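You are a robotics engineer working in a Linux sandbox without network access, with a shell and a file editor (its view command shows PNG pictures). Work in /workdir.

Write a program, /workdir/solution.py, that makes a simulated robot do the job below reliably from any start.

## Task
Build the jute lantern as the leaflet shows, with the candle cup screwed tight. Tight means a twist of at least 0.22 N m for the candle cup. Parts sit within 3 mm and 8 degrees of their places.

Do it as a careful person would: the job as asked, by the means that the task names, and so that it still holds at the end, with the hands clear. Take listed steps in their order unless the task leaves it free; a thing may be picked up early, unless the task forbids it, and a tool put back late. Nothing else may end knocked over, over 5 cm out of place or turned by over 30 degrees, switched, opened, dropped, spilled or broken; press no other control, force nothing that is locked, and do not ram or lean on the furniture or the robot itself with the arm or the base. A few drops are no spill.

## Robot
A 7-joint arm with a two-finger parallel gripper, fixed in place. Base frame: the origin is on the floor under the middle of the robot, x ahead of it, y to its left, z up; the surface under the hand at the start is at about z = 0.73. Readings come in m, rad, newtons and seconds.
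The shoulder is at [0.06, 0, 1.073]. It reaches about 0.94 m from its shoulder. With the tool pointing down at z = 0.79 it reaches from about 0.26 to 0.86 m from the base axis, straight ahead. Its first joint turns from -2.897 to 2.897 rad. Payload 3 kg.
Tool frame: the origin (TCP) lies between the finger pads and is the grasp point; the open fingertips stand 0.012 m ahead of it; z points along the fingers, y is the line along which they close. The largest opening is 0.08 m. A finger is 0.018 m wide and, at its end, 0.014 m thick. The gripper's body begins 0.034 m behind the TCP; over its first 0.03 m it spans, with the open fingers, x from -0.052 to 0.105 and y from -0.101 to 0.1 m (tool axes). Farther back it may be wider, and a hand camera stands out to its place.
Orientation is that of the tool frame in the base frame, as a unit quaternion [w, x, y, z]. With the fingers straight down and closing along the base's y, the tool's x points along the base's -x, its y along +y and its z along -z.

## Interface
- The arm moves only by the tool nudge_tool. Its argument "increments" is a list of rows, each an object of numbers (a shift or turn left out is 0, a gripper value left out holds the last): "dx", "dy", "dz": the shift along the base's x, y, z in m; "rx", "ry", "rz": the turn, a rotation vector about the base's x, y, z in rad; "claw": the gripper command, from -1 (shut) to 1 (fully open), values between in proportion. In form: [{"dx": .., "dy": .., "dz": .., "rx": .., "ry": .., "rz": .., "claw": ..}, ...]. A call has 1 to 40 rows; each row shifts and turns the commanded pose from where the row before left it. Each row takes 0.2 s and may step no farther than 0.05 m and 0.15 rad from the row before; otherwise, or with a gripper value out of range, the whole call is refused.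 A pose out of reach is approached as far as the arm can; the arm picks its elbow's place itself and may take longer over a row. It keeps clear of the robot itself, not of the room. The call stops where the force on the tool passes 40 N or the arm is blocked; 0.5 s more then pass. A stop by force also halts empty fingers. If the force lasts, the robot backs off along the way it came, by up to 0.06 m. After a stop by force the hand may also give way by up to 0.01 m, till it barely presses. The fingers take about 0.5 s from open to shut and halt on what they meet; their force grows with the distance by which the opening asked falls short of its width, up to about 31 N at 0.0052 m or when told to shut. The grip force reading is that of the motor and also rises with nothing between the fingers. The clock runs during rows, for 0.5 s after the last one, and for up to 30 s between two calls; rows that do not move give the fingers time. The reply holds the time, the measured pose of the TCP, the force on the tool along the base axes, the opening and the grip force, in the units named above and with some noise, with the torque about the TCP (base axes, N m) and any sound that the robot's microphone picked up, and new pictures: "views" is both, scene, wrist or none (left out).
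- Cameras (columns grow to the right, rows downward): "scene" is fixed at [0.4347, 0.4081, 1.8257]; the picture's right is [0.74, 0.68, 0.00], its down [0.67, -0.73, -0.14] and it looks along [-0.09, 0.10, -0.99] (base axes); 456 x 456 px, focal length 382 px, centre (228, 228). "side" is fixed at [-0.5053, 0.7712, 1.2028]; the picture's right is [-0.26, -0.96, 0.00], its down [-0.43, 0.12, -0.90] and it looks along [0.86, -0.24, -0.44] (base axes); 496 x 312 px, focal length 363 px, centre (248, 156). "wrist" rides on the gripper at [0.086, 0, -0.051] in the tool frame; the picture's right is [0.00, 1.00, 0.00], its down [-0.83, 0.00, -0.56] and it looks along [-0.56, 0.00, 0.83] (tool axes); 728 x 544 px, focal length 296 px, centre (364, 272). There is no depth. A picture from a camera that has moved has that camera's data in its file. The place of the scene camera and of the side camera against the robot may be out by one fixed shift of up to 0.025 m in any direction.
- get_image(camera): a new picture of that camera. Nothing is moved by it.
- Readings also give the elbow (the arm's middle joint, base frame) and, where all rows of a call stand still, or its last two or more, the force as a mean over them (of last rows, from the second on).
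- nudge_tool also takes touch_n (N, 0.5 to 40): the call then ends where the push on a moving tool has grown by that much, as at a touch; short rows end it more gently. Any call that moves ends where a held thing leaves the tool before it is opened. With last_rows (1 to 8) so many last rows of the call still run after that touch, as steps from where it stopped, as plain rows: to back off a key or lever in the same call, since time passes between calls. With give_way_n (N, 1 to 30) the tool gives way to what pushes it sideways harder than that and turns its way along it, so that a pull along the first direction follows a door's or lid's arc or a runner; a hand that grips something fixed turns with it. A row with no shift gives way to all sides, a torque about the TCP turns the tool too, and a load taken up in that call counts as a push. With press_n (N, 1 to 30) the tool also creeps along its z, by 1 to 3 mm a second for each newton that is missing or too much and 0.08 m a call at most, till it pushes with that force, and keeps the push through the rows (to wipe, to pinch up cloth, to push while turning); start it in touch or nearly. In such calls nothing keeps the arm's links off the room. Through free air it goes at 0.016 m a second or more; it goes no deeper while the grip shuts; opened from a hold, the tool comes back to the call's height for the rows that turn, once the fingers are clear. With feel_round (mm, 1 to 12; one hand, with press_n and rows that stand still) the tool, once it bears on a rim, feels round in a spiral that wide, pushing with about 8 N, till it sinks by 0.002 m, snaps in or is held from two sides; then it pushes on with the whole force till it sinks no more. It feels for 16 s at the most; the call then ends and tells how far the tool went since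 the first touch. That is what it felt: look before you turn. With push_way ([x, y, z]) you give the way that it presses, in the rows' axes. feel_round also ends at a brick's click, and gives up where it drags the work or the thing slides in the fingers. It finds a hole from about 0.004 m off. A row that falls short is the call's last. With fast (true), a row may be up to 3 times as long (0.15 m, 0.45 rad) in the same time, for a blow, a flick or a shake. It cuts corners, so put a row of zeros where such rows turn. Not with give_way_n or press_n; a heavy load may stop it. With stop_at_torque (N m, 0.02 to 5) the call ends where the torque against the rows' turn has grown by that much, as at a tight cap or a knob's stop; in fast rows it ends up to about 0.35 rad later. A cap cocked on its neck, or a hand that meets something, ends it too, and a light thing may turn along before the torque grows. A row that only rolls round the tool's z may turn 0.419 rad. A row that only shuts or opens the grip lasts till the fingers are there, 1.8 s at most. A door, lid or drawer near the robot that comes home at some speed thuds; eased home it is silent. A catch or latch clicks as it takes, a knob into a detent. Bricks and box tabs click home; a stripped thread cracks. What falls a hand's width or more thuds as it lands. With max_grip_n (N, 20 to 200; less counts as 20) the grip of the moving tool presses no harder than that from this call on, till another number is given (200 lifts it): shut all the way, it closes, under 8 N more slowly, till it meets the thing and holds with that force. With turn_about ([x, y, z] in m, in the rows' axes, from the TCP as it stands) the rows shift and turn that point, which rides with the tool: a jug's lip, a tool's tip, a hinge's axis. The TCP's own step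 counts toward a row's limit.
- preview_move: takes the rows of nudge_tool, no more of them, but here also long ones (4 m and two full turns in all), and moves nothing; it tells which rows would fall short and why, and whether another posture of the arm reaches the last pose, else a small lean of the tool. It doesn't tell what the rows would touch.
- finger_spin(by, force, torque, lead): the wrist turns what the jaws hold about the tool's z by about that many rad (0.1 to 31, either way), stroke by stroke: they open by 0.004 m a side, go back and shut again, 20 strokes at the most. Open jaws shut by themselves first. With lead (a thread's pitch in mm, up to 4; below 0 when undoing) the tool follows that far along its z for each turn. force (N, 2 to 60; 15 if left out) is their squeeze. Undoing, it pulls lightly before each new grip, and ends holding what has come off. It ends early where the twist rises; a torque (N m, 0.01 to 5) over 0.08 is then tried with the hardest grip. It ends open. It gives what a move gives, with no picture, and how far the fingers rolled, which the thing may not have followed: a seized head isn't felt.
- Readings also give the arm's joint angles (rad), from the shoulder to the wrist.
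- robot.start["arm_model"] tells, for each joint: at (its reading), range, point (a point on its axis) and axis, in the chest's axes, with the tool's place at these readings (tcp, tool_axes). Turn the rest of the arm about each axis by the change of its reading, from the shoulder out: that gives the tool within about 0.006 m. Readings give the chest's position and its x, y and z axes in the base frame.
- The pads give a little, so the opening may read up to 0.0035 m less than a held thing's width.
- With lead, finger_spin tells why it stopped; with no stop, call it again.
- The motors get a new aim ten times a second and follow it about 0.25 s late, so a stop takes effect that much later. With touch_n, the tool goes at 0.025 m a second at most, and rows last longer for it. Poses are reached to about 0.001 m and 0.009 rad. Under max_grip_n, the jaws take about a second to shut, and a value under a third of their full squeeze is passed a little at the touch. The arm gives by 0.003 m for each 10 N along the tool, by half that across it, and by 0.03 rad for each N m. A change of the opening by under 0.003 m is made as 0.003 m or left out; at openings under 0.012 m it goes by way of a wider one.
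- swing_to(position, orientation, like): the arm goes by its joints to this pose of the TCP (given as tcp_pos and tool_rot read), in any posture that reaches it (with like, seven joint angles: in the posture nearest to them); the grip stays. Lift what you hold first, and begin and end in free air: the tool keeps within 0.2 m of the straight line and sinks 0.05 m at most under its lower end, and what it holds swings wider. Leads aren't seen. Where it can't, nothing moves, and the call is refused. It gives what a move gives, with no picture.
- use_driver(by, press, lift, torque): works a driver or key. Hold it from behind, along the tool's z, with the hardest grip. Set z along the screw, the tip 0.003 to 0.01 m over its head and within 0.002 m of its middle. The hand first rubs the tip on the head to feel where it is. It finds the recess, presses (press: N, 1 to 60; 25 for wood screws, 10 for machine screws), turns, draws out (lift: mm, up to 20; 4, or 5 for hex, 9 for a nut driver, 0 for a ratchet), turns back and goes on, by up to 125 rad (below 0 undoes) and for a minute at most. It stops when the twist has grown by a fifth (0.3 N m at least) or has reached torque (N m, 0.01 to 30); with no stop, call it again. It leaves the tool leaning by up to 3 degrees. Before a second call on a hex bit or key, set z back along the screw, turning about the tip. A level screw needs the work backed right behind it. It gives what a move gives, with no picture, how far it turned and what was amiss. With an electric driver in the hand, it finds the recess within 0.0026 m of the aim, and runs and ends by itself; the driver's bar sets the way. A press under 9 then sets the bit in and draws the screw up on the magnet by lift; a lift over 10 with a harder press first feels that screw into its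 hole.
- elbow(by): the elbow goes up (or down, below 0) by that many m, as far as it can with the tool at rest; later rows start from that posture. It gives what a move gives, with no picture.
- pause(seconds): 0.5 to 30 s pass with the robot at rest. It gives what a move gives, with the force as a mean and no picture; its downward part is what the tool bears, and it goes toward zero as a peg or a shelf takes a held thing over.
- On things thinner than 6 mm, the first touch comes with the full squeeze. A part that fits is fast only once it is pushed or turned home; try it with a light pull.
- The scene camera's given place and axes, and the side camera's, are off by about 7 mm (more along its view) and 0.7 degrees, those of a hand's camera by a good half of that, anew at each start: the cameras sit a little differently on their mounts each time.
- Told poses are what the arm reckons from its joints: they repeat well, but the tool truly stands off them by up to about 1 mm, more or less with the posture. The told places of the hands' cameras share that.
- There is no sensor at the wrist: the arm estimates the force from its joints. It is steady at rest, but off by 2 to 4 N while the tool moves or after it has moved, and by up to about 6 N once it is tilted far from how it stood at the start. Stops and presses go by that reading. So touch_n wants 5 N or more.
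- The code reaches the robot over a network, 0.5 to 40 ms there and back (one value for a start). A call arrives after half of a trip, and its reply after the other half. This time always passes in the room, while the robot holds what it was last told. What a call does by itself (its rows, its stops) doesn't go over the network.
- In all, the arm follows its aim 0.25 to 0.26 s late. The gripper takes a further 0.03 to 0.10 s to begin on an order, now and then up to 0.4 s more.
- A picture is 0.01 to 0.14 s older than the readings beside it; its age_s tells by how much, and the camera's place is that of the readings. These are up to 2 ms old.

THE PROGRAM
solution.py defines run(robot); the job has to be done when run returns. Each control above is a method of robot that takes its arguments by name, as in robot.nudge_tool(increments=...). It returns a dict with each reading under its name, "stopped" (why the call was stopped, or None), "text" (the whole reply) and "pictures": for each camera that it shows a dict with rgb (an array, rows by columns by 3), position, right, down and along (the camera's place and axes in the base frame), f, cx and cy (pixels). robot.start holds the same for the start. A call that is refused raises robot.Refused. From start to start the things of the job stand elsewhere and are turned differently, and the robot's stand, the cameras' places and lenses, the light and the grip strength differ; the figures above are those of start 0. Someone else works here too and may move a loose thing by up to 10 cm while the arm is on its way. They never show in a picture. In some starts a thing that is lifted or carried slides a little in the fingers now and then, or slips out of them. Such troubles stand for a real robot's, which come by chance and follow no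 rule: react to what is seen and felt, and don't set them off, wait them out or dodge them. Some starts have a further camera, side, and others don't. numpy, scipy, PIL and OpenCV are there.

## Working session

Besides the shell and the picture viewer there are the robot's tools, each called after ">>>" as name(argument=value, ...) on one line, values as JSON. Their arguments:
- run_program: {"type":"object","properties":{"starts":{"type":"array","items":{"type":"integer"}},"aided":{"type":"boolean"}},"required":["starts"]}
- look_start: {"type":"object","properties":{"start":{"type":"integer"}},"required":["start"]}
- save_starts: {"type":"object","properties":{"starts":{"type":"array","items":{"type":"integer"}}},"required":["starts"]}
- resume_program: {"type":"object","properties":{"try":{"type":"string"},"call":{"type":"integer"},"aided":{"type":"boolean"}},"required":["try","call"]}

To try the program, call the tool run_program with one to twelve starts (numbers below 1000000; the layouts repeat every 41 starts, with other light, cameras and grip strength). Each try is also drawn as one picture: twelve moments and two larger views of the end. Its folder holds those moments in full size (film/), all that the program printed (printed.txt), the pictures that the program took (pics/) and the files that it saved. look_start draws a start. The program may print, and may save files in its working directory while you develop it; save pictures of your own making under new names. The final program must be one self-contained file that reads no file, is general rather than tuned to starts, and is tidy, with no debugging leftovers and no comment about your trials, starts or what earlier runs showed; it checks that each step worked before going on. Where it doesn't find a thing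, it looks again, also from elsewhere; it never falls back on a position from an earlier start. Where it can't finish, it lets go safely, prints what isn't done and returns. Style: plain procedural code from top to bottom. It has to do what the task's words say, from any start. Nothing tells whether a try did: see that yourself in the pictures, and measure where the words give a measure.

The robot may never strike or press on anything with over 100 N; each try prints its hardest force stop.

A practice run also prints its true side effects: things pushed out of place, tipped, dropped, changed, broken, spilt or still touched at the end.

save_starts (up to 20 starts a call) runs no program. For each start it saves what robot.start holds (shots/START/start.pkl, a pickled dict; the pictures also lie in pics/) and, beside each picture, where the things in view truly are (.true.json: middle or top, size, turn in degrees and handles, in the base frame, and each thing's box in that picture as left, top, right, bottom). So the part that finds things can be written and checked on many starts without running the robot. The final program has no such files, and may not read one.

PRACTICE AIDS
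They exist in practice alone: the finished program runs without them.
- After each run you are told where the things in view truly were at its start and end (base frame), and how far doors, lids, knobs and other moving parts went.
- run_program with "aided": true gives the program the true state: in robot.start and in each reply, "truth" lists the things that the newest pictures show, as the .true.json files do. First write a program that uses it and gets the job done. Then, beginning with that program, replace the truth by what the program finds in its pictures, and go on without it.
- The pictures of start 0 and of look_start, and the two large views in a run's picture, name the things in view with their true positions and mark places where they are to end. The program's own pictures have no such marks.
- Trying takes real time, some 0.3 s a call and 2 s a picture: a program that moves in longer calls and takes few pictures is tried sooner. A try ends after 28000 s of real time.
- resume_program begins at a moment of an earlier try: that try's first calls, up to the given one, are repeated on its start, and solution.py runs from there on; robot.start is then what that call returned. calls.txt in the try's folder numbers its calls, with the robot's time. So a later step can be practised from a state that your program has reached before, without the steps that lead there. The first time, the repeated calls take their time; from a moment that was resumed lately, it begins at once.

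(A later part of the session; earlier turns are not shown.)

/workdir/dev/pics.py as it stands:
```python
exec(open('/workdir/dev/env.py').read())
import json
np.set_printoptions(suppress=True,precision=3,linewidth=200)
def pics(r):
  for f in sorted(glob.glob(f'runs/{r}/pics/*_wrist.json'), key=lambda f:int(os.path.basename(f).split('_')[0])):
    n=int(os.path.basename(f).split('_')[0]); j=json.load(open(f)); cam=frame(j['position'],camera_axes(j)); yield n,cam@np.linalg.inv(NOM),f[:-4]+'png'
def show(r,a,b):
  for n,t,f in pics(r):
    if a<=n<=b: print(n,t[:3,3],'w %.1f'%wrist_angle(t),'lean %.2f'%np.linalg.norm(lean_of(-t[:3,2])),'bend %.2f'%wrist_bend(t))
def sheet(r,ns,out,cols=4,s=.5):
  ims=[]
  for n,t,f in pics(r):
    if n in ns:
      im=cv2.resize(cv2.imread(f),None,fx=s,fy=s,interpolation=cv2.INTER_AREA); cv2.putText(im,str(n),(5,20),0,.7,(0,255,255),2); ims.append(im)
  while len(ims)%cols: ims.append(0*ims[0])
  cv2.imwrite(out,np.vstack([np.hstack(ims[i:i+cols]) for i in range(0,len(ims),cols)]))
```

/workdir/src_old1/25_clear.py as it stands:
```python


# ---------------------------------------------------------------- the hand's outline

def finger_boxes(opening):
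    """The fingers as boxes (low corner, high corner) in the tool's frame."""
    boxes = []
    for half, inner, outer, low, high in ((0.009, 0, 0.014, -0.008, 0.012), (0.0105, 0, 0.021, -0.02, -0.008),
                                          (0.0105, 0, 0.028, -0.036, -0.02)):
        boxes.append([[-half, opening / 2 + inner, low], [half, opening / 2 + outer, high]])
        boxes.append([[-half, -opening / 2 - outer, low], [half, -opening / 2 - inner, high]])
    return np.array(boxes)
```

View /tmp/a.png

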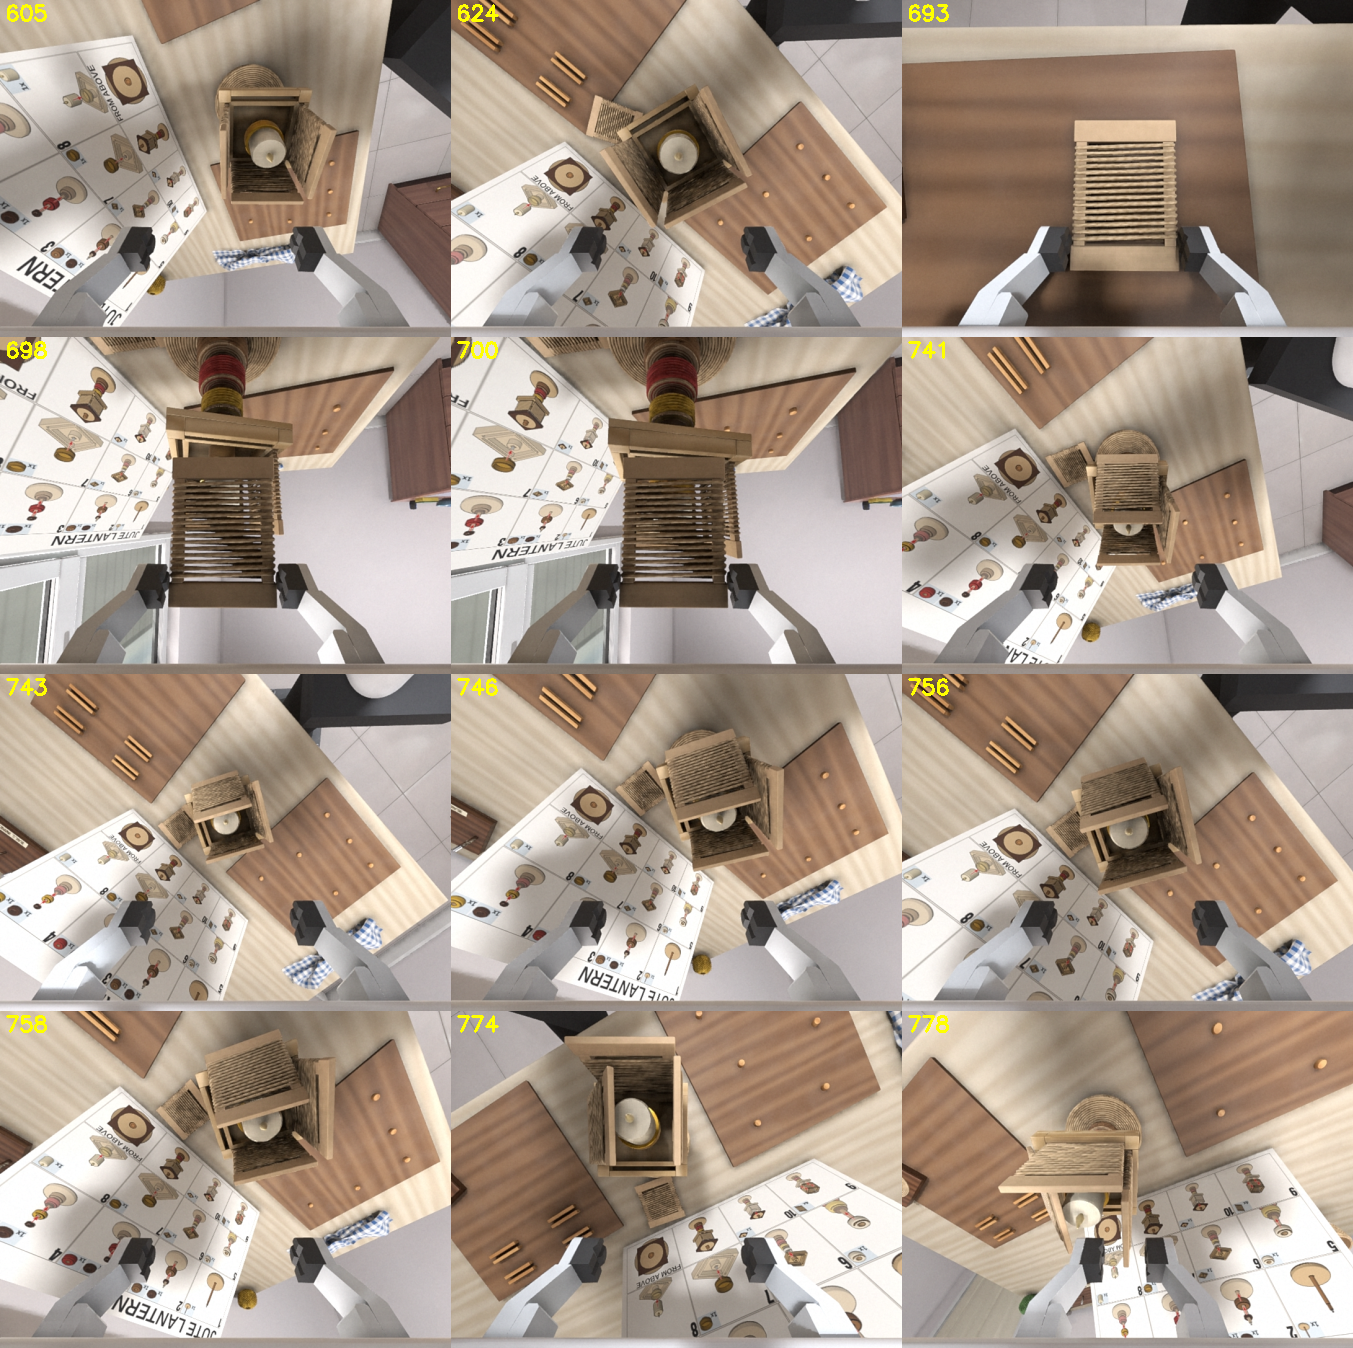

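```bash
cd /workdir && cat src/10_base.py src/60_pick.py
```

```text
"""Builds the jute lantern: drums and discs, floor, candle cup, candle, four panels, roof."""
import itertools
from types import SimpleNamespace

import cv2
import numpy as np
from scipy.ndimage import gaussian_filter1d
from scipy.optimize import least_squares
from scipy.spatial.transform import Rotation

TABLE, BOARD = 0.730, 0.738
ARM = np.array([0.06, 0.0, 1.073])
REACH, NEAREST = 0.703, 0.305
UP = np.array([0.0, 0.0, 1.0])
FLIP = np.diag([-1.0, 1.0, -1.0])


class Trouble(Exception):
    """A step cannot be done the way it was tried."""


# ---------------------------------------------------------------- poses (4 x 4 matrices)

def turn(vector):
    return Rotation.from_rotvec(vector).as_matrix()


def turn_of(matrix):
    return Rotation.from_matrix(matrix).as_rotvec()


def frame(position, axes=np.eye(3)):
    pose = np.eye(4)
    pose[:3, :3], pose[:3, 3] = axes, position
    return pose


def upright(position, yaw=0.0):
    return frame(position, turn(UP * yaw))


def turns(position, count):
    return [upright(position, 2 * np.pi * k / count) for k in range(count)]


def shifted(pose, by):
    return frame(pose[:3, 3] + by, pose[:3, :3])


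def apply(pose, points):
    return np.asarray(points) @ pose[:3, :3].T + pose[:3, 3]


def unit(vectors):
    return vectors / (np.linalg.norm(vectors, axis=-1, keepdims=True) + 1e-12)


def wrap(angle, period=2 * np.pi):
    return (angle + period / 2) % period - period / 2


def bearing(vector):
    return np.arctan2(vector[1], vector[0])


def heading(angle):
    return np.array([np.cos(angle), np.sin(angle), 0.0])


def lean_of(axis):
    """The shortest turn that takes the vertical to this axis."""
    return unit(np.cross(UP, axis)) * np.arccos(np.clip(axis[2], -1, 1))


def yaw_of(axes):
    return bearing((turn(-lean_of(axes[:, 2])) @ axes)[:, 0])


def hand(yaw, pitch=0.0):
    """Tool axes with the fingers down and the camera looking towards yaw; pitch swings the fingers that way."""
    return turn(UP * yaw) @ turn([0, -pitch, 0]) @ FLIP


# ---------------------------------------------------------------- the arm

def side_of(point):
    return bearing(point - ARM)


def wrist_angle(pose):
    """The hand's yaw against the arm's own direction, counted from the middle of the last joint's range."""
    return wrap(yaw_of(pose[:3, :3] @ FLIP) - side_of(pose[:3, 3]) - 0.8)


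def to_wrist(pose):
    """The way from the shoulder to the wrist when the tool has this pose."""
    arm = pose[:3, 3] - 0.207 * pose[:3, 2] - ARM
    return arm - 0.088 * unit(arm - (arm @ pose[:3, 2]) * pose[:3, 2])


def stretch(pose):
    return np.linalg.norm(to_wrist(pose))


def wrist_bend(pose):
    """The angle of the last joint but one when the tool has this pose and the elbow is up."""
    arm, far = to_wrist(pose), stretch(pose)
    at_wrist = np.arccos(min(1, (far ** 2 + 0.393 ** 2 - 0.327 ** 2) / (2 * far * 0.393)))
    forearm = np.arccos(arm[2] / far) + at_wrist + 0.21
    return np.pi - forearm - np.arctan2(pose[:3, 2] @ heading(bearing(arm)), -pose[2, 2])


def cramped(pose):
    """Whether the wrist comes too near the robot's body when the tool has this pose."""
    return np.hypot(*(pose[:3, 3] - 0.207 * pose[:3, 2] - ARM)[:2]) < NEAREST


def strain(pose):
    """How awkward a pose is for the arm; above 1 it is out of the question."""
    far, twist = stretch(pose), abs(wrist_angle(pose))
    barred = (far > REACH, twist > 2.5, cramped(pose), wrist_bend(pose) < -0.45)
    return 0.1 * max(0, far - 0.66) / 0.04 + 0.02 * twist ** 2 + np.dot(barred, [1, 1, 2, 2])


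def within_reach(pose):
    """The pose, moved towards the arm or away from it as far as that takes."""
    outwards = 0.003 * heading(side_of(pose[:3, 3]))
    while stretch(pose) > REACH:
        pose = shifted(pose, -outwards)
    while cramped(pose):
        pose = shifted(pose, outwards)
    return pose


def take_reply(w, reply):
    s, x, y, z = reply["tool_rot"]
    w.reply = reply
    w.tool = frame(reply["tcp_pos"], Rotation.from_quat([x, y, z, s]).as_matrix())
    w.width = reply["grip_width"]
    return reply


def way_to(w, goal, step, turn_step):
    """Poses up to the goal that curve round the arm's base and turn the wrist the way its range allows."""
    ends = [np.r_[side_of(pose[:3, 3]), np.hypot(*(pose[:2, 3] - ARM[:2])), pose[2, 3], wrist_angle(pose),
                  lean_of(-pose[:3, 2])] for pose in (w.tool, goal)]
    wound = -0.8 - w.reply["joint angles"][4] - w.reply["joint angles"][6]
    ends[0][3] = wound + wrap(ends[0][3] - wound)
    if abs(wrap(ends[1][3] - ends[0][3])) < 0.3:
        ends[1][3] = ends[0][3] + wrap(ends[1][3] - ends[0][3])
    change = ends[1] - ends[0]
    length = np.linalg.norm(change[:3] * [max(ends[0][1], ends[1][1]), 1, 1])
    swing = abs(change[0] + change[3]) + np.linalg.norm(change[4:])
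    count = int(max(1, np.ceil(length / step), np.ceil(swing / turn_step)))
    return [frame(ARM * [1, 1, 0] + heading(side) * radius + UP * height, turn(lean) @ hand(side + wrist + 0.8))
            for side, radius, height, wrist, *lean in np.linspace(*ends, count + 1)[1:]]


def claw(opening):
    return float(np.clip(opening / 0.04 - 1, -1, 1))


def follow(w, poses, opening=None, **options):
    """Goes through the poses, one a row; tells whether the arm was stopped or fell short."""
    rows = [dict(zip(("dx", "dy", "dz", "rx", "ry", "rz"),
                     np.r_[pose[:3, 3] - last[:3, 3], turn_of(pose[:3, :3] @ last[:3, :3].T)].tolist()))
            for last, pose in zip([w.tool] + poses, poses)]
    if opening is not None:
        rows[0]["claw"] = claw(opening)
    for first in range(0, len(rows), 40):
        if take_reply(w, w.robot.nudge_tool(increments=rows[first:first + 40], **options))["stopped"]:
            break
    if w.held and (w.width < 0.6 * w.held.width or w.reply["finger_force"] < 1.5):
        name, w.held = w.held.kind.name, None
        raise Trouble(f"the {name} slipped out of the fingers")
    miss = np.linalg.inv(w.tool) @ poses[-1]
    short = np.linalg.norm(miss[:3, 3]) > 0.007 or np.linalg.norm(turn_of(miss[:3, :3])) > 0.07
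    return bool(w.reply["stopped"]) or short


def move(w, goal, step=0.035, **options):
    return follow(w, way_to(w, goal, step, min(0.14, 8 * step)), **options)


def feel(w, goal, step=0.002):
    """Goes slowly to the goal; tells whether it got there without a touch."""
    return not move(w, goal, step, touch_n=7)


def grip(w, opening):
    """Sets the opening; gives the width at which the fingers come to rest."""
    if take_reply(w, w.robot.nudge_tool(increments=[{"claw": claw(opening)}, {}, {}]))["stopped"]:
        take_reply(w, w.robot.nudge_tool(increments=[{}, {}, {}]))
    return w.width


def at_height(pose, z):
    return shifted(pose, UP * (z - pose[2, 3]))


# ---------------------------------------------------------------- taking a part

ASLANT = (0.0, -0.7, 0.025, 0.0)


def grasp(kind, yaw, pitch=0.0, along=0.0, rise=0.0):
    """The tool's pose in a part's frame when it holds the part, this far along x and above the usual place."""
    axes = hand(yaw, pitch)
    return frame([along, 0, kind.grip + rise - 0.008 + 0.009 * abs(np.sin(pitch))] - 0.008 * axes[:, 2], axes)


def grasps(kind):
    """The ways to hold a part, as yaw, pitch, place along it and rise. The candle can be held by its very top."""
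    if kind is LAID:
        return [ASLANT]
    flat = kind is PANEL or kind is FALLEN
    yaws = np.arange(0, 6.28, np.pi if flat else np.pi / 4 if kind is FLOOR else np.pi / 12)
    deep = [(yaw, pitch, along, 0) for along in ((0, 0.025, -0.025) if flat else (0,))
            for pitch in (0, -0.2, 0.2, -0.35, 0.35, -0.5, 0.5, -0.65) for yaw in yaws]
    return deep + [(yaw, 0, 0, rise) for rise in (0.006, 0.012) for yaw in yaws if kind is CANDLE]


def crowding(tool, opening, points):
    """How badly the hand lacks room; above 1 it is out of the question."""
    lowest = min(apply(tool, corners(*box))[:, 2].min() for box in BODY)
    room = min(clearance(tool, opening, points), lowest - BOARD)
    return 30 * max(0, 0.01 - room) + 130 * max(0, 0.003 - room)


def plan_grip(w, item):
    """The best grip on a part, upright if there is room and reach: the tool's pose in its frame, and the opening."""
    kind, best = item.kind, (9, None, None)
    points = obstacles(w, item.pose[:3, 3], but=item)
    for yaw, pitch, along, rise in grasps(kind):
        hold = grasp(kind, yaw, pitch, along, rise)
        for spare in (0.008,) if kind is FLOOR else (0.016, 0.008):
            opening = min(0.08, kind.width + spare)
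            cost = strain(item.pose @ hold) + 0.6 * abs(pitch) + 0.5 * max(pitch, 0) - 5 * spare
            cost += 0.15 * bool(pitch) + 0.4 * (kind is PANEL and along != 0) + 30 * rise
            if cost < best[0]:
                cost += crowding(item.pose @ hold, opening, points)
                best = min(best, (cost, hold, opening), key=lambda entry: entry[0])
    if best[0] > 1.9:
        w.fixed = []  # to be seen and felt anew
        raise Trouble(f"the hand has no room to take the {kind.name}")
    return best[1:]


def facing(w, axes, point, distance, slant):
    """The tool's pose from which the camera sees the point at this distance, slant off the fingers' direction."""
    return frame(point - axes @ (w.mount[:3, 3] + distance * np.array([-np.sin(slant), 0, np.cos(slant)])), axes)


def shows_winding(view, pose):
    """Whether a standing panel has its winding uppermost instead of its smooth rail."""
    strip = np.array([np.linspace([-0.022, y, PANEL.face], [0.022, y, PANEL.face], 110) for y in (-0.001, 0, 0.001)])
    light = np.log(sample(view.rgb, project(view, apply(pose, strip))).mean((0, 2)) + 8)
    return np.std(gaussian_filter1d(light, 1) - gaussian_filter1d(light, 6)) > 0.04


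def levelled(kind, pose):
    return upright(apply(pose, UP * kind.face) - UP * kind.face, yaw_of(pose[:3, :3]))


def fit_lean(views, kind, pose, lean):
    """Fits a part as standing level, or, if that is clearly better, as leaning about this much more or less."""
    slack = [0.003, 0.003, 0.003, 0.05, 0.05, 0.05 * bool(kind.period)]
    guesses = [levelled(kind, pose)] + ([pose] if kind is PANEL else askew(views[0], kind, pose, [0], lean))
    fits = [fit(views, kind.form, guess, slack, (6, 4, 3, 2, 1.5, 1, 1)) for guess in guesses]
    return max(fits, key=lambda entry: entry[1] + 0.1 * (entry is fits[0]))


def examine(w, item):
    """Measures a part from close by, again if it leans, and the pegs round it.

    Ends just over the part; gives the grip and its opening.
    """
    kind, item.score = item.kind, 0.0
    hold, opening = plan_grip(w, item)
    pose = facing(w, (item.pose @ hold)[:3, :3], apply(item.pose, UP * kind.face), 0.09 + 1.3 * kind.radius, 0.25)
    travel(w, lifted_clear(w, pose, 0.08), 0.08)
    first = snap(w)
    found = spot(w, first, kind, item.pose[:3, 3], 0.02, 3) + [rate(w, [first], kind, item.pose, (6, 4, 2, 1.5, 1))]
    score, pose = max(found, key=lambda entry: entry[0])
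    if score < 0.12:
        raise Trouble(f"the {kind.name} is not where it was seen")
    item.pose = max((pose @ way for way in turns([0, 0, 0], 2)), key=lambda pose: pose[:3, 0] @ item.pose[:3, 0])
    bare = without(first, w.loose)
    pegs = spot(w, bare, PEG, at_height(item.pose, BOARD)[:3, 3], kind.radius + 0.04, 8)
    w.fixed += [thing(PEG, pose) for score, pose in pegs if score > 0.3]
    views = [first]
    for lean in 0.2, 0.1, 0.1:
        hold, opening = plan_grip(w, item)
        over = shifted(item.pose @ hold, UP * (kind.height - kind.grip + 0.035))
        travel(w, lifted_clear(w, over, opening), opening)
        views.append(snap(w))
        item.pose, item.score = fit_lean(views, kind, item.pose, lean)
        if item.score < (0.45 if kind is FALLEN or kind is FLOOR else 0.3) or is_built(w, kind, item.pose):
            raise Trouble(f"the {kind.name} does not look right from close by")
        if fit(views[-1:], kind.form, item.pose, [0.001] * 3 + [0.01] * 3, (1.5, 1))[1] < 0.5 * item.score:
            raise Trouble(f"the {kind.name} has been moved")
        if np.linalg.norm(lean_of(item.pose[:3, 2])) < 0.04:
            item.pose = levelled(kind, item.pose)
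            break
        if len(views) > 2 and strain(item.pose @ hold) < 1:
            break
    item.on_its_side = kind is PANEL and all(shows_winding(view, item.pose) for view in views)
    return shifted(hold, -UP * 0.012 * item.on_its_side), opening


def close_on(w, kind, opening):
    for squeeze in kind.squeezes:
        if -0.0015 < kind.width - grip(w, kind.width - squeeze) < kind.give and w.reply["finger_force"] > 3:
            return
        grip(w, opening)
    raise Trouble(f"the fingers did not close on the {kind.name}")


def straddle(w, item, hold, opening):
    """Lowers the open fingers round the part; if they touch something, again a little to either side."""
    up, above = item.pose[:3, 2], (w.tool - item.pose @ hold)[2, 3]
    for aside in 0, 0.0015, -0.0015:
        goal = item.pose @ hold @ frame([0, aside, 0])
        go(w, shifted(goal, up * (above - 0.007)), step=0.01)
        if feel(w, shifted(goal, up * 0.005)) and feel(w, goal) or w.tool[2, 3] < goal[2, 3] + 0.0025:
            return
    w.fixed += [thing(PEG, frame(apply(w.tool, [0, side * (opening / 2 + 0.007), 0.012]) - UP * PEG.height))
                for side in (-1, 1)]
    raise Trouble(f"the fingers touched something beside the {item.kind.name}")


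def take(w, item):
    """Grips a loose part and lifts it off its place."""
    kind = item.kind
    try:
        hold, opening = examine(w, item)
        straddle(w, item, hold, opening)
        before = np.linalg.inv(w.tool) @ item.pose
        close_on(w, kind, opening)
    except Trouble:
        if item.score < 0.5:
            w.mistaken.append(item)
        raise
    w.loose = [other for other in w.loose if other is not item]
    w.taken.append(item)
    before[1, 3] -= apply(before, UP * (kind.grip - 0.005))[1]
    home = item.pose if item.pose[2, 3] < BOARD + 0.02 else (homes(w, kind) or [item.pose])[-1]
    w.held = SimpleNamespace(kind=kind, pose=before, width=w.width, home=home)
    seen, w.held.edges = in_fingers(snap(w), kind, before)
    w.held.pose = sideways_from(seen, kind, before)
    w.held.bias = np.linalg.inv(seen) @ w.held.pose
    go(w, shifted(w.tool, UP * 0.025), step=0.005)


def in_fingers(view, kind, guess):
    """Fits the held part from this guess: its pose in the tool's frame, and the share of its edges found."""
    if kind is PANEL:  # seen edge on, and standing out in front of the fingers
        view = SimpleNamespace(**{**vars(view), "free": np.ones_like(view.free)})
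    slack = [0.001, 0.001, 0.001, 0.02, 0.02, 0.03 * bool(kind.period)]
    pose, edges = fit([view], kind.in_hand, view.tool @ guess, slack, (5, 3, 2, 1.5, 1, 1))
    return np.linalg.inv(view.tool) @ pose, edges


def sideways_from(seen, kind, known):
    """The known pose, with what one picture tells well taken from the seen one: the shift and turns sideways."""
    axes = turn(turn_of(seen[:3, :3] @ known[:3, :3].T) * [kind is PANEL, 0, 1]) @ known[:3, :3]
    top = apply(known, UP * kind.face) * [1, 0, 1] + apply(seen, UP * kind.face) * [0, 1, 0]
    return frame(top - axes[:, 2] * kind.face, axes)


def check_grip(w, view):
    """Measures how the part sits in the fingers, and searches for it there if it has slid."""
    held, kind = w.held, w.held.kind
    last = held.pose @ np.linalg.inv(held.bias)
    seen, edges = in_fingers(view, kind, last)
    if edges < 0.85 * held.edges:
        slides = np.concatenate([np.linspace(0, 0.0125 * way, 6) for way in (UP, -view.tool[2, :3])])
        for ahead, tilt in ((0, 0), (0.003, 0), (-0.003, 0), (0, 0.1), (0, -0.1)):
            other, more = max((in_fingers(view, kind, frame(slide + [ahead, 0, 0], turn([0, tilt, 0])) @ last)
                               for slide in slides), key=lambda entry: entry[1])
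            if more > edges + 0.08:
                seen, edges = other, more
    if edges < 0.5 * held.edges:
        raise Trouble(f"the {kind.name} sits badly in the fingers")
    seen = seen @ held.bias
    top = apply(held.pose, UP * kind.face)
    slide = np.cross(apply(seen, UP * kind.face) - top, unit(top - w.mount[:3, 3]))[1]
    tilt = turn_of(seen[:3, :3] @ held.pose[:3, :3].T)[1]
    held.pose = seen if abs(slide) > 0.0008 or abs(tilt) > 0.03 else sideways_from(seen, kind, held.pose)


def let_go(w):
    """Opens the fingers and draws the hand off upwards."""
    kind, w.held = w.held.kind, None
    grip(w, kind.width + 0.007)
    go(w, shifted(w.tool, UP * (kind.height - kind.grip + 0.03)), step=0.01)


def spiral(count, spacing):
    """Level shifts that cover a spot evenly, from its middle outwards."""
    return [heading(2.4 * k) * spacing * 0.56 * np.sqrt(k + 1) * (k > 0) for k in range(count)]


def insert(w, goal, mouth, depth, tries, at_least=None):
    """Lowers the tool to the goal; where the part catches, it rises a little and tries the next of these changes.

    The narrow way begins mouth over the goal; the part is in when it is less than depth over the goal.
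    If no try gets it that far, at_least is the depth that will do in a second round.
    """
    for depth, change in itertools.product([depth] + [at_least] * bool(at_least), tries):
        aim = frame(goal[:3, 3] + change[:3, 3], change[:3, :3] @ goal[:3, :3])
        move(w, at_height(aim, max(w.tool[2, 3], goal[2, 3] + mouth + 0.002)), 0.002)
        if feel(w, aim, 0.0012) or w.tool[2, 3] < goal[2, 3] + depth:
            return
        move(w, shifted(w.tool, UP * 0.002))
    raise Trouble(f"the {w.held.kind.name} does not go in")


def set_down(w, poses, *next_holds):
    """Leaves the held part at the pose that best suits the hand, now and for the next holds; gives that pose."""
    def cost(pose):
        points = obstacles(w, pose[:3, 3])
        return sum(strain(pose @ hold) + abs(stretch(pose @ hold) - 0.5) + crowding(pose @ hold, 0.08, points)
                   for hold in holds)

    holds = [np.linalg.inv(w.held.pose), *next_holds]
    pose = min(poses, key=cost)
    travel(w, shifted(pose @ holds[0], UP * 0.03))
    feel(w, shifted(pose @ holds[0], -UP * 0.003))
    let_go(w)
    return pose


def homes(w, kind):
    """The places on the boards from which parts of this kind have been taken."""
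    return [upright(item.pose[:3, 3] * [1, 1, 0] + UP * BOARD, yaw_of(item.pose[:3, :3]))
            for item in w.taken if item.kind is kind and item.pose[2, 3] < BOARD + 0.004]


def pick(w, kind):
    """Takes a part of this kind. A fallen panel is first laid where the floor stood, and gripped there at a slant."""
    item = survey(w, kind)
    take(w, item)
    if item.on_its_side or item.kind is FALLEN:
        spots = turns((homes(w, FLOOR) or [w.held.home])[0][:3, 3], 24)
        if item.on_its_side:
            set_down(w, [pose @ frame([0, -0.038, 0], turn([-0.45, 0, 0])) for pose in spots])
            raise Trouble("a panel stood on its side and had to be laid flat")
        take(w, thing(LAID, set_down(w, spots, grasp(LAID, *ASLANT))))
```

```bash
cd /workdir && python3 -c "
exec(open('dev/pics.py').read()); sheet('085_start206',[624,626,628,631,633,639,646,657,661,663,674,686],'/tmp/a.png',cols=3,s=.62)"; sed -n '614,698p' runs/085_start206/calls.txt | awk '{printf "%s:%s ", $1,$2}'; ls runs/085_start206/film; cat src/25_clear.py
```

```text
614:1141.7 615:1142.6 616:1144.7 617:1145.8 618:1147.6 619:1148.3 620:1150.1 621:1152.8 622:1156.5 623:1158.9 624:1163.0 625:1164.3 626:1165.5 627:1169.0 628:1171.2 629:1172.9 630:1175.0 631:1175.8 632:1177.3 633:1178.0 634:1179.0 635:1181.2 636:1182.4 637:1184.2 638:1184.9 639:1186.6 640:1189.5 641:1193.8 642:1195.1 643:1195.8 644:1197.3 645:1198.0 646:1200.8 647:1202.1 648:1204.7 649:1205.4 650:1206.5 651:1208.6 652:1209.3 653:1210.5 654:1212.8 655:1213.5 656:1214.6 657:1217.0 658:1217.8 659:1218.8 660:1221.3 661:1222.0 662:1223.2 663:1225.4 664:1226.2 665:1227.2 666:1229.3 667:1230.0 668:1231.2 669:1233.5 670:1234.2 671:1235.3 672:1237.5 673:1238.3 674:1239.6 675:1242.1 676:1242.8 677:1244.1 678:1246.5 679:1247.2 680:1248.5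 681:1252.2 682:1253.5 683:1255.2 684:1257.2 685:1257.9 686:1259.5 687:1260.2 688:1261.5 689:1262.2 690:1264.0 691:1264.8 692:1267.8 693:1268.5 694:1269.2 695:1270.3 696:1271.5 697:1273.8 698:1274.5 00_0s.png
01_52s.png
02_131s.png
03_189s.png
04_302s.png
05_472s.png
06_750s.png
07_973s.png
08_1198s.png
09_1399s.png
10_1728s.png
11_2156s.png


# ---------------------------------------------------------------- keeping the hand clear

BODY = np.array([[[-0.022, -0.103, -0.11], [0.022, 0.103, -0.034]], [[-0.033, -0.103, -0.11], [0.033, 0.103, -0.069]],
                 [[-0.055, -0.022, -0.11], [0.0, 0.022, -0.046]], [[0.07, -0.014, -0.11], [0.109, 0.014, -0.046]],
                 [[0.03, -0.018, -0.11], [0.109, 0.018, -0.069]], [[-0.062, -0.062, -0.3], [0.062, 0.062, -0.1]]])


def finger_boxes(opening):
    """The fingers as boxes (low corner, high corner) in the tool's frame."""
    boxes = []
    for half, outer, low, high in ((0.009, 0.014, -0.008, 0.012), (0.0105, 0.021, -0.02, -0.008),
                                   (0.0105, 0.028, -0.036, -0.02)):
        boxes.append([[-half, opening / 2, low], [half, opening / 2 + outer, high]])
        boxes.append([[-half, -opening / 2 - outer, low], [half, -opening / 2, high]])
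    return np.array(boxes)


def corners(low, high):
    return np.array(np.meshgrid(*zip(low, high))).reshape(3, -1).T


def thing(kind, pose, score=1.0):
    return SimpleNamespace(kind=kind, pose=pose, score=score, on_its_side=False)


def bulk(item):
    """Points all over a thing, down to the table."""
    points = apply(item.pose, np.r_[item.kind.form.edges[::2, 0], item.kind.paint[::3], [UP * item.kind.height]])
    if item.kind is FOOT:
        points = np.r_[points, apply(item.pose, ring(0.007, STUD)[::4, 0])]
    points = np.concatenate([points - UP * drop for drop in np.arange(0, points[:, 2].max() - TABLE, 0.012)])
    points = points[points[:, 2] > TABLE]
    return points[np.unique((points / 0.004).round(), axis=0, return_index=True)[1]]


def obstacles(w, near, but=None):
    """Points on everything known that stands near this place."""
    items = [thing(FOOT, w.foot)] + built(w) + w.loose + w.fixed
    points = np.concatenate([w.leaflet] + [bulk(item) for item in items if item is not but
                                           and np.hypot(*(item.pose[:2, 3] - near[:2])) < 0.3])
    return points[np.hypot(*(points[:, :2] - near[:2]).T) < 0.22]


def built(w):
    """The parts that are on the lantern, with their poses in the room."""
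    return [thing(item.kind, w.foot @ item.pose) for item in w.built]


def clearance(tool, opening, points):
    """The smallest gap between the hand and the points; below 0 they are inside it."""
    local = apply(np.linalg.inv(tool), points).astype(np.float32)
    boxes = np.r_[BODY, finger_boxes(opening)].astype(np.float32)
    local = local[(np.abs(local - [0.025, 0, -0.14]) < [0.11, 0.125, 0.175]).all(1)]
    return np.maximum(boxes[:, :1] - local, local - boxes[:, 1:]).max(2).min(initial=0.02)


def lifted_clear(w, pose, opening, also=()):
    """The pose, within reach and raised until the hand is clear of everything."""
    points = np.concatenate([obstacles(w, pose[:3, 3])] + [bulk(item) for item in also])
    while clearance(within_reach(pose), opening, points) < 0.012:
        pose = shifted(pose, UP * 0.005)
    return within_reach(pose)


def go(w, goal, **options):
    if move(w, goal, **options):
        raise Trouble("the arm did not get where it was sent")


def rolled_over(w):
    """Whether the wrist has turned onto its back in passing through its straight position. It then bends little."""
    return abs(w.reply["joint angles"][4]) > 1.5


def mend_posture(w):
    """Takes the hand high up and brings elbow and wrist back to their usual posture, if they have left it."""
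    if rolled_over(w) or abs(w.reply["joint angles"][2]) > (1.4 if w.held else 0.8):
        side, rise = side_of(w.tool[:3, 3]), max(0, 1.13 - w.tool[2, 3])
        outwards = turn(2 * rise * rolled_over(w) * np.cross(heading(side), UP))
        move(w, within_reach(frame(w.tool[:3, 3] + UP * rise, outwards @ w.tool[:3, :3])), 0.025)
        x, y, z, s = Rotation.from_matrix(hand(side + 0.8)).as_quat().tolist()
        place = ARM * [1, 1, 0] + 0.5 * heading(side) + UP * 1.14
        try:
            take_reply(w, w.robot.swing_to(position=place.tolist(), orientation=[s, x, y, z],
                                           like=[float(side), 0.0, 0.0, 1.9, 0.0, 1.2, -0.8]))
        except w.robot.Refused:
            take_reply(w, w.robot.elbow(by=0.2))


def travel(w, goal, opening=None):
    """Goes to the goal: straight if that is near and free, else up, over everything and down."""
    way = way_to(w, goal, 0.01, 0.1)
    points = obstacles(w, goal[:3, 3]) if len(way) < 12 and not w.held and not rolled_over(w) else None
    if points is None or min(clearance(pose, max(opening or 0, w.width), points) for pose in way) < 0.008:
        mend_posture(w)
        top = max([TABLE + STUD] + [item.pose[2, 3] + item.kind.height for item in built(w)])
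        load = apply(w.held.pose, np.r_[w.held.kind.form.edges[:, 0], [[0, 0, 0]]]) if w.held else np.zeros((1, 3))
        hang = max(0.02, -(load @ w.tool[2, :3]).min(), -(load @ goal[2, :3]).min())
        height = max(top + hang + 0.025, min(w.tool[2, 3], goal[2, 3]))
        if w.tool[2, 3] < height - 0.002:
            go(w, within_reach(at_height(w.tool, height)), step=0.025)
        go(w, within_reach(at_height(goal, max(height, goal[2, 3]))), opening=opening)
    go(w, goal, step=0.025, opening=opening)
```

View /tmp/a.png

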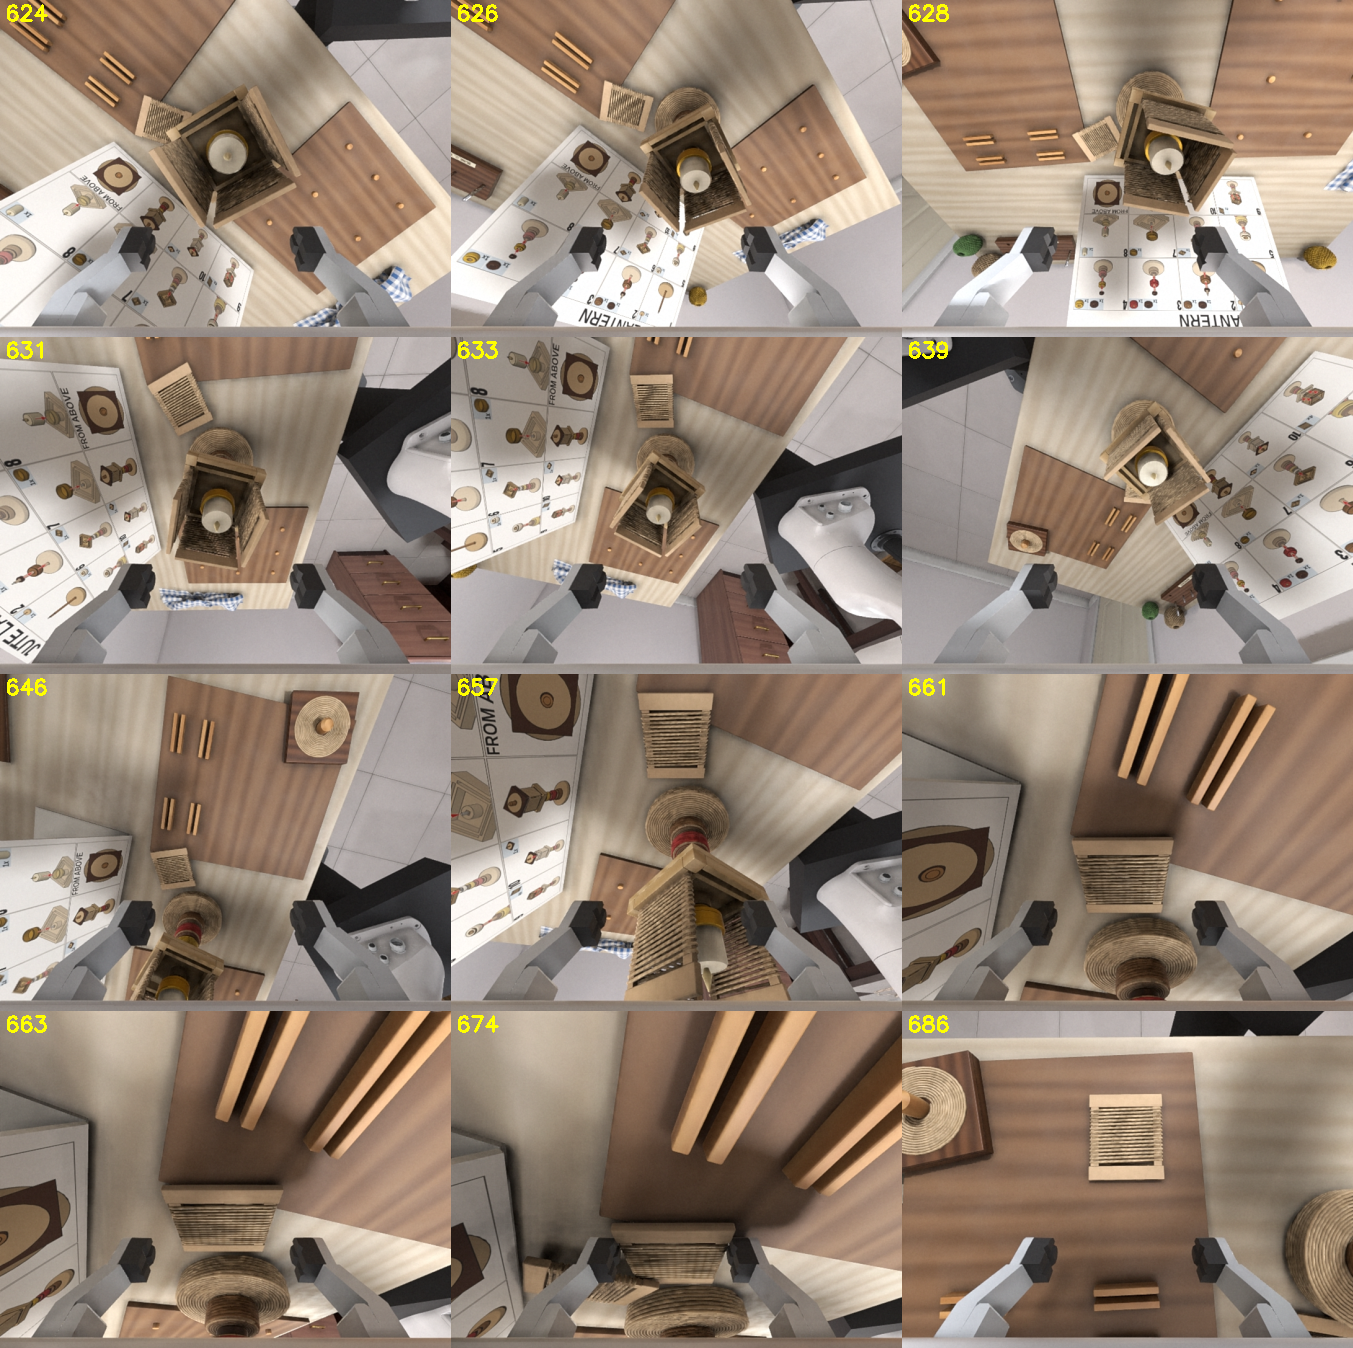

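```bash
cd /workdir && python3 -c "
exec(open('dev/pics.py').read()); sheet('085_start206',[765,771,783,788,791,881,911,913,1004,1034,1044,1058],'/tmp/a.png',cols=3,s=.62)"; cat src/50_survey.py; cat build.sh; ls dev
```

```text
def look_down(w, point, turn_by, height=0.37):
    """A picture from high over the point, with the hand turned by about this much against the arm."""
    poses = []
    for yaw in side_of(point) + turn_by + np.array([0.0, 0.5, -0.5, 1.0]):
        axes = hand(yaw, -0.35)
        eye = point * [1, 1, 0] + UP * (TABLE + height) - 0.03 * heading(yaw)
        poses.append(frame(eye - axes @ w.mount[:3, 3], axes))
    pose = next((pose for pose in poses if strain(pose) < 1), poses[0])
    travel(w, lifted_clear(w, pose, 0.08), 0.08)
    return snap(w)


def below(view):
    return view.camera[:3, 3] * [1, 1, 0] + UP * BOARD


def rate_foot(views, pose):
    """Scores a find of the foot by the edges and hue that most pictures show; one should show its orange rod."""
    scores, rods = [], []
    for view in views:
        seen, edges = fit([view], FOOT.form, pose, [0.004, 0.004, 0.005, 0, 0, 0], (6, 4, 3, 2, 2))
        hue = hue_of(view, apply(seen, FOOT.paint))
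        rod = hue_of(view, apply(seen, np.linspace(UP * 0.04, UP * 0.13, 20))) - hue
        scores.append(edges * (np.linalg.norm(hue - [0.17, 0.25]) < 0.25))
        rods.append(np.linalg.norm(rod - [0.14, 0.18]) < 0.13)
    return thing(FOOT, pose, np.median(scores) * (1.0 if any(rods) else 0.5))


def find_foot(w):
    """Looks for the round foot, first about the middle of the scene camera's view; gives the pictures that show it."""
    scene = w.robot.start["pictures"]["scene"]
    eye, along = np.array(scene["position"]), np.array(scene["along"])
    middle = eye + along * (TABLE - eye[2]) / along[2]
    for shift, turned in ((0, 0.0), (0, 1.6), (0.25, 0.8), (-0.25, 0.8)):
        views = [look_down(w, middle + (shift + aside) * heading(side_of(middle) + np.pi / 2), turned + turn_by, 0.4)
                 for aside, turn_by in ((0.18, 0.0), (0, 0.0), (-0.18, 0.6))]
        poses = [pose for view in views for pose in scan(view, FOOT, below(view) + UP * (TABLE - BOARD), 0.3, 8)]
        item = max((rate_foot(views, pose) for pose in poses), key=lambda item: trust(w, item))
        if trust(w, item) > 0.2:
            w.foot, w.hue = item.pose, np.median([hue_of(view, apply(item.pose, FOOT.paint)) for view in views], 0)
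            return views
    raise Trouble("the lantern's foot is nowhere to be seen")


def find_lantern_again(w):
    """Finds the half-built lantern from above, in case it has clearly been moved."""
    kind, seat = (FLOOR, w.built[len(RINGS)].pose) if len(w.built) > len(RINGS) else (FOOT, np.eye(4))
    known = w.foot @ seat
    for turn_by in (0.8, 2.4):
        view = without(look_down(w, w.foot[:3, 3], turn_by), built(w)[len(RINGS) + 1:])
        pose, edges = max((fit([view], kind.form, guess, [0.003, 0.003, 0.001, 0, 0, 0.05], (2, 1.5, 1))
                           for guess in [known] + scan(view, kind, known[:3, 3], 0.12, 10)), key=lambda entry: entry[1])
        if edges > 0.28:
            twist = wrap(yaw_of(pose[:3, :3]) - yaw_of(known[:3, :3]), kind.period) if kind.period else 0.0
            if abs(twist) > 0.06 or np.hypot(*(pose - known)[:2, 3]) > 0.005:
                w.foot = upright(pose[:3, 3] * [1, 1, 0] + UP * TABLE, yaw_of(w.foot[:3, :3]) + twist)
            return


def get_bearings(w, kind):
    """Finds the foot, the camera's exact seat and the leaflet."""
    views = find_foot(w)
    centre, side = w.foot[:3, 3], side_of(w.foot[:3, 3])
    for turn_by, back, rise in ((-1, 0.05, 0.06), (0, 0, 0.04), (1, 0.05, 0.06), (1.9, 0, 0.04), (2.8, 0.05, 0.06)):
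        pose = frame(centre + UP * (STUD + rise) + back * heading(side + turn_by), hand(side + turn_by))
        travel(w, lifted_clear(w, pose, 0.08), 0.08)
        views.append(snap(w))
    points = calibrate(w, views, centre + UP * 0.02)
    w.foot, edges = fit(views[3:], kind.form, w.foot, [0.01, 0.01, 0.0005, 0, 0, 0], (12, 8, 5, 3, 2, 1.5, 1))
    if edges < 0.18:
        w.mistaken.append(thing(kind, w.foot))
        raise Trouble("the foot is not where it seemed to be")
    w.foot, _ = fit(views[3:], kind.form, w.foot, [0.003, 0.003, 0.0005, 0, 0, 0], (5, 3, 2, 1.5, 1, 1),
                    mount_slack=[0.002] * 3 + [0.004] * 3)
    w.mount = np.linalg.inv(views[3].tool) @ views[3].camera
    find_leaflet(w, points)
    w.found = True


def find_leaflet(w, points):
    """Fits the leaflet's slope to the points that stand high behind the foot; it also tells how the table runs."""
    w.depth = heading(side_of(w.foot[:3, 3]))
    behind = (points - w.foot[:3, 3]) @ w.depth > 0.1
    points = points[behind & (points[:, 2] > TABLE + 0.04) & (points[:, 2] < TABLE + 0.3)]
    best, dice = points[:0], np.random.default_rng(0)
    for _ in range(400 * (len(points) > 30)):
        a, b, c = dice.choice(points, 3)
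        normal = unit(np.cross(b - a, c - a))
        flat = points[np.abs((points - a) @ normal) < 0.004]
        if 0.25 < abs(normal[2]) < 0.8 and len(flat) > len(best):
            best = flat
    if len(best) > 25:
        normal = np.linalg.svd(best - best.mean(0), full_matrices=False)[2][2]
        w.depth = unit(-normal * [1, 1, 0] * np.sign(normal[2]))
        along = np.cross(UP, w.depth)
        rise = np.cross(along, normal) / np.cross(along, normal)[2]
        low, high = np.percentile((best - best.mean(0)) @ along, [1, 99])
        w.leaflet = np.array([best.mean(0) + along * u + rise * (z - best[:, 2].mean())
                              for u in np.arange(low - 0.07, high + 0.07, 0.012) for z in np.arange(TABLE, 1.0, 0.01)])


SURE = 0.33


def judge(w, views, kind, pose):
    """Fits a part to all the pictures that show it, and scores the find."""
    rim = apply(pose, kind.form.edges[::4, 0])
    views = [view for view in views if np.hypot(*(below(view) - pose[:3, 3])[:2]) < 0.3
             and in_sight(view, project(view, rim)).mean() > 0.8]
    if not views:
        return thing(kind, pose, 0.0)
    score, pose = rate(w, views, kind, pose)
    return thing(kind, pose, score * 0.7 ** (len(views) < 2) * (pose[2, 3] > TABLE - 0.004))


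def trust(w, item):
    """A find's score, lowered for each time that a closer look has not borne it out."""
    return item.score * 0.4 ** sum(other.kind is item.kind and overlap(item, other) for other in w.mistaken)


def overlap(first, second):
    """Whether two things would have to stand in each other's place."""
    spots = [apply(item.pose, item.kind.paint[::3] if item.kind is PANEL else [[0, 0, 0]]) for item in (first, second)]
    room = sum(0.008 if item.kind is PANEL else item.kind.radius for item in (first, second))
    return np.linalg.norm(spots[0][:, None, :2] - spots[1][:, :2], axis=2).min() < room - 0.004


def askew(view, kind, pose, rises, lean=0.2):
    """Poses that look much like this one in the picture: leaning to all sides, and higher or lower."""
    top = apply(pose, UP * kind.face)
    sight = view.camera[:3, 3] - top
    ways = [np.zeros(3)] + [heading(k * np.pi / 3) for k in range(6)]
    return [frame(top + sight * rise / sight[2], pose[:3, :3] @ turn(lean * way)) @ frame(-UP * kind.face)
            for rise in rises for way in ways]


def is_built(w, kind, pose):
    """Whether a find is only a part that is on the lantern already."""
    top = apply(pose, UP * kind.face)
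    return any(item.kind is kind and np.linalg.norm(apply(item.pose, UP * kind.face) - top) < 0.025
               for item in built(w))


def rummage(w, views, kind, least, places=None):
    """A slow search for a part that may lean or rest on something, on the boards or near the given places.

    Gives a list that holds the likeliest find, if that has the least score.
    """
    leads = [(score, view, pose) for view in views for place in places or [below(view)]
             for score, pose in spot(w, view, kind, place, 0.05 if places else 0.25, 20) if not is_built(w, kind, pose)]
    found = [judge(w, views, kind, guess) for _, view, pose in sorted(leads, key=lambda lead: -lead[0])[:8]
             for guess in askew(view, kind, pose, (-0.008, 0, 0.008, 0.016))]
    found = [item for item in found if item.score > least and not is_built(w, kind, item.pose)]
    return sorted(found, key=lambda item: -trust(w, item))[:1]


def but_for(views, items):
    """The views with those of the finds masked out that are sure."""
    return [without(view, [item for item in items if item.score > SURE]) for view in views]


def sort_out(w, views):
    """The loose parts that these pictures show. The plainest kinds come first and are masked for the others."""
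    items = []
    for kind in (FLOOR, ROOF, CUP, RED, YELLOW, CANDLE, WHITE, BROWN, PANEL, DISC):
        if kind is PANEL and PARTS[len(w.built)] is PANEL:
            fallen = rummage(w, but_for(views, items), FALLEN, 0.45)
            items += [thing(FALLEN, item.pose, trust(w, item)) for item in fallen]
        count = sum(other is kind for other in PARTS[len(w.built):])
        bare = [without(view, items) for view in views if count]
        poses = [pose for view in bare for score, pose in spot(w, view, kind, below(view), 0.25, 7 + 3 * count)
                 if score > 0.15]
        for item in sorted((judge(w, bare, kind, pose) for pose in poses), key=lambda item: -trust(w, item)):
            free = not any(overlap(item, other) for other in [thing(FOOT, w.foot)] + items)
            if count and free and item.score > 0.15 and item.pose[2, 3] < BOARD + 0.012:
                items.append(thing(kind, item.pose, trust(w, item)))
                count -= 1
    return items


def survey(w, wanted):
    """Gives a loose part of this kind. Until it is sure of one, it looks over both boards, then farther round."""
    def sure():
        return [item for kind in kinds for item in w.loose if item.kind is kind and item.score > SURE]

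    kinds, along, views = [wanted] + [FALLEN] * (wanted is PANEL), np.cross(UP, w.depth), []
    for stops in (((-0.38, 0, 0.8), (-0.25, 0, 2.4), (0.25, 0, 0.8), (0.38, 0, 2.4)),
                  ((0.3, 0.08, 2.9), (0.3, -0.1, 0), (0, -0.1, 1.6), (-0.3, -0.1, 0), (-0.3, 0.08, 2.9)),
                  ((-0.55, 0, 1.6), (0, 0.08, 2.9), (0.55, 0, 1.6))):
        if not sure():
            for aside, back, turn_by in stops:
                view = look_down(w, w.foot[:3, 3] + aside * along + back * w.depth, turn_by)
                views.append(without(view, built(w)))
            w.loose = sort_out(w, views)
    if sure():
        return sure()[0]
    w.loose = [item for item in w.loose if all(item.kind is not kind for kind in kinds)]
    found = [item for kind in kinds for item in rummage(w, but_for(views, w.loose), kind, 0.15)]
    if not found:
        raise Trouble(f"no {wanted.name} is to be seen")
    return max(found, key=lambda item: trust(w, item))
#!/bin/bash
# build.sh            dev build
# build.sh final      clean build
# build.sh RUN CALL [experiment.py]   dev build that resumes
cd /workdir
if [ "$1" = final ]; then cat src/*.py > solution.py; exit; fi
cat src/*.py dev/debug.py > solution.py
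if [ -n "$2" ]; then python - "$1" "$2" >> solution.py <<'P'
import pickle,sys,base64,zlib
d=pickle.load(open(sys.argv[1]+'/dev.pkl','rb')); c=int(sys.argv[2])
s=d['states'].get(c) or [v for v in d['views'] if v['call']==c][0]['state']
print('RESUME=(%d,%r)'%(c,base64.b64encode(zlib.compress(s)).decode()))
P
fi
if [ -n "$3" ]; then cat $3 >> solution.py; fi
bear.py
collect.py
debug.py
ds.py
env.py
feet.pkl
floorx.py
footviews.pkl
geo.py
hues.pkl
inject.py
laidviews.pkl
lean.txt
leanx.py
lib.py
lib2.py
mounts.pkl
multi.py
o1.png
pics.py
roofx.py
roofy.py
short.sh
sum.py
t1.py
t2.py
t3.py
t_again.py
t_b.py
t_b2.py
t_b3.py
t_b4.py
t_cal.py
t_cg.py
t_col.py
t_end.py
t_f2.py
t_find.py
t_foot.py
t_g2.py
t_hue.py
t_hue2.py
t_laid.py
t_laid2.py
t_laid3.py
t_leaf.py
t_lean.py
t_m.py
t_peg.py
t_reach.py
t_roof.py
t_room.py
t_rum.py
t_seat.py
t_seat2.py
t_seat3.py
t_side.py
t_slant.py
t_stuck.py
t_ten.py
t_top.py
t_turns.py
t_v.py
t_x.py
tile.py
vis.py
x.py
x_drop.py
x_drop2.py
x_res.py
zoom.py
```

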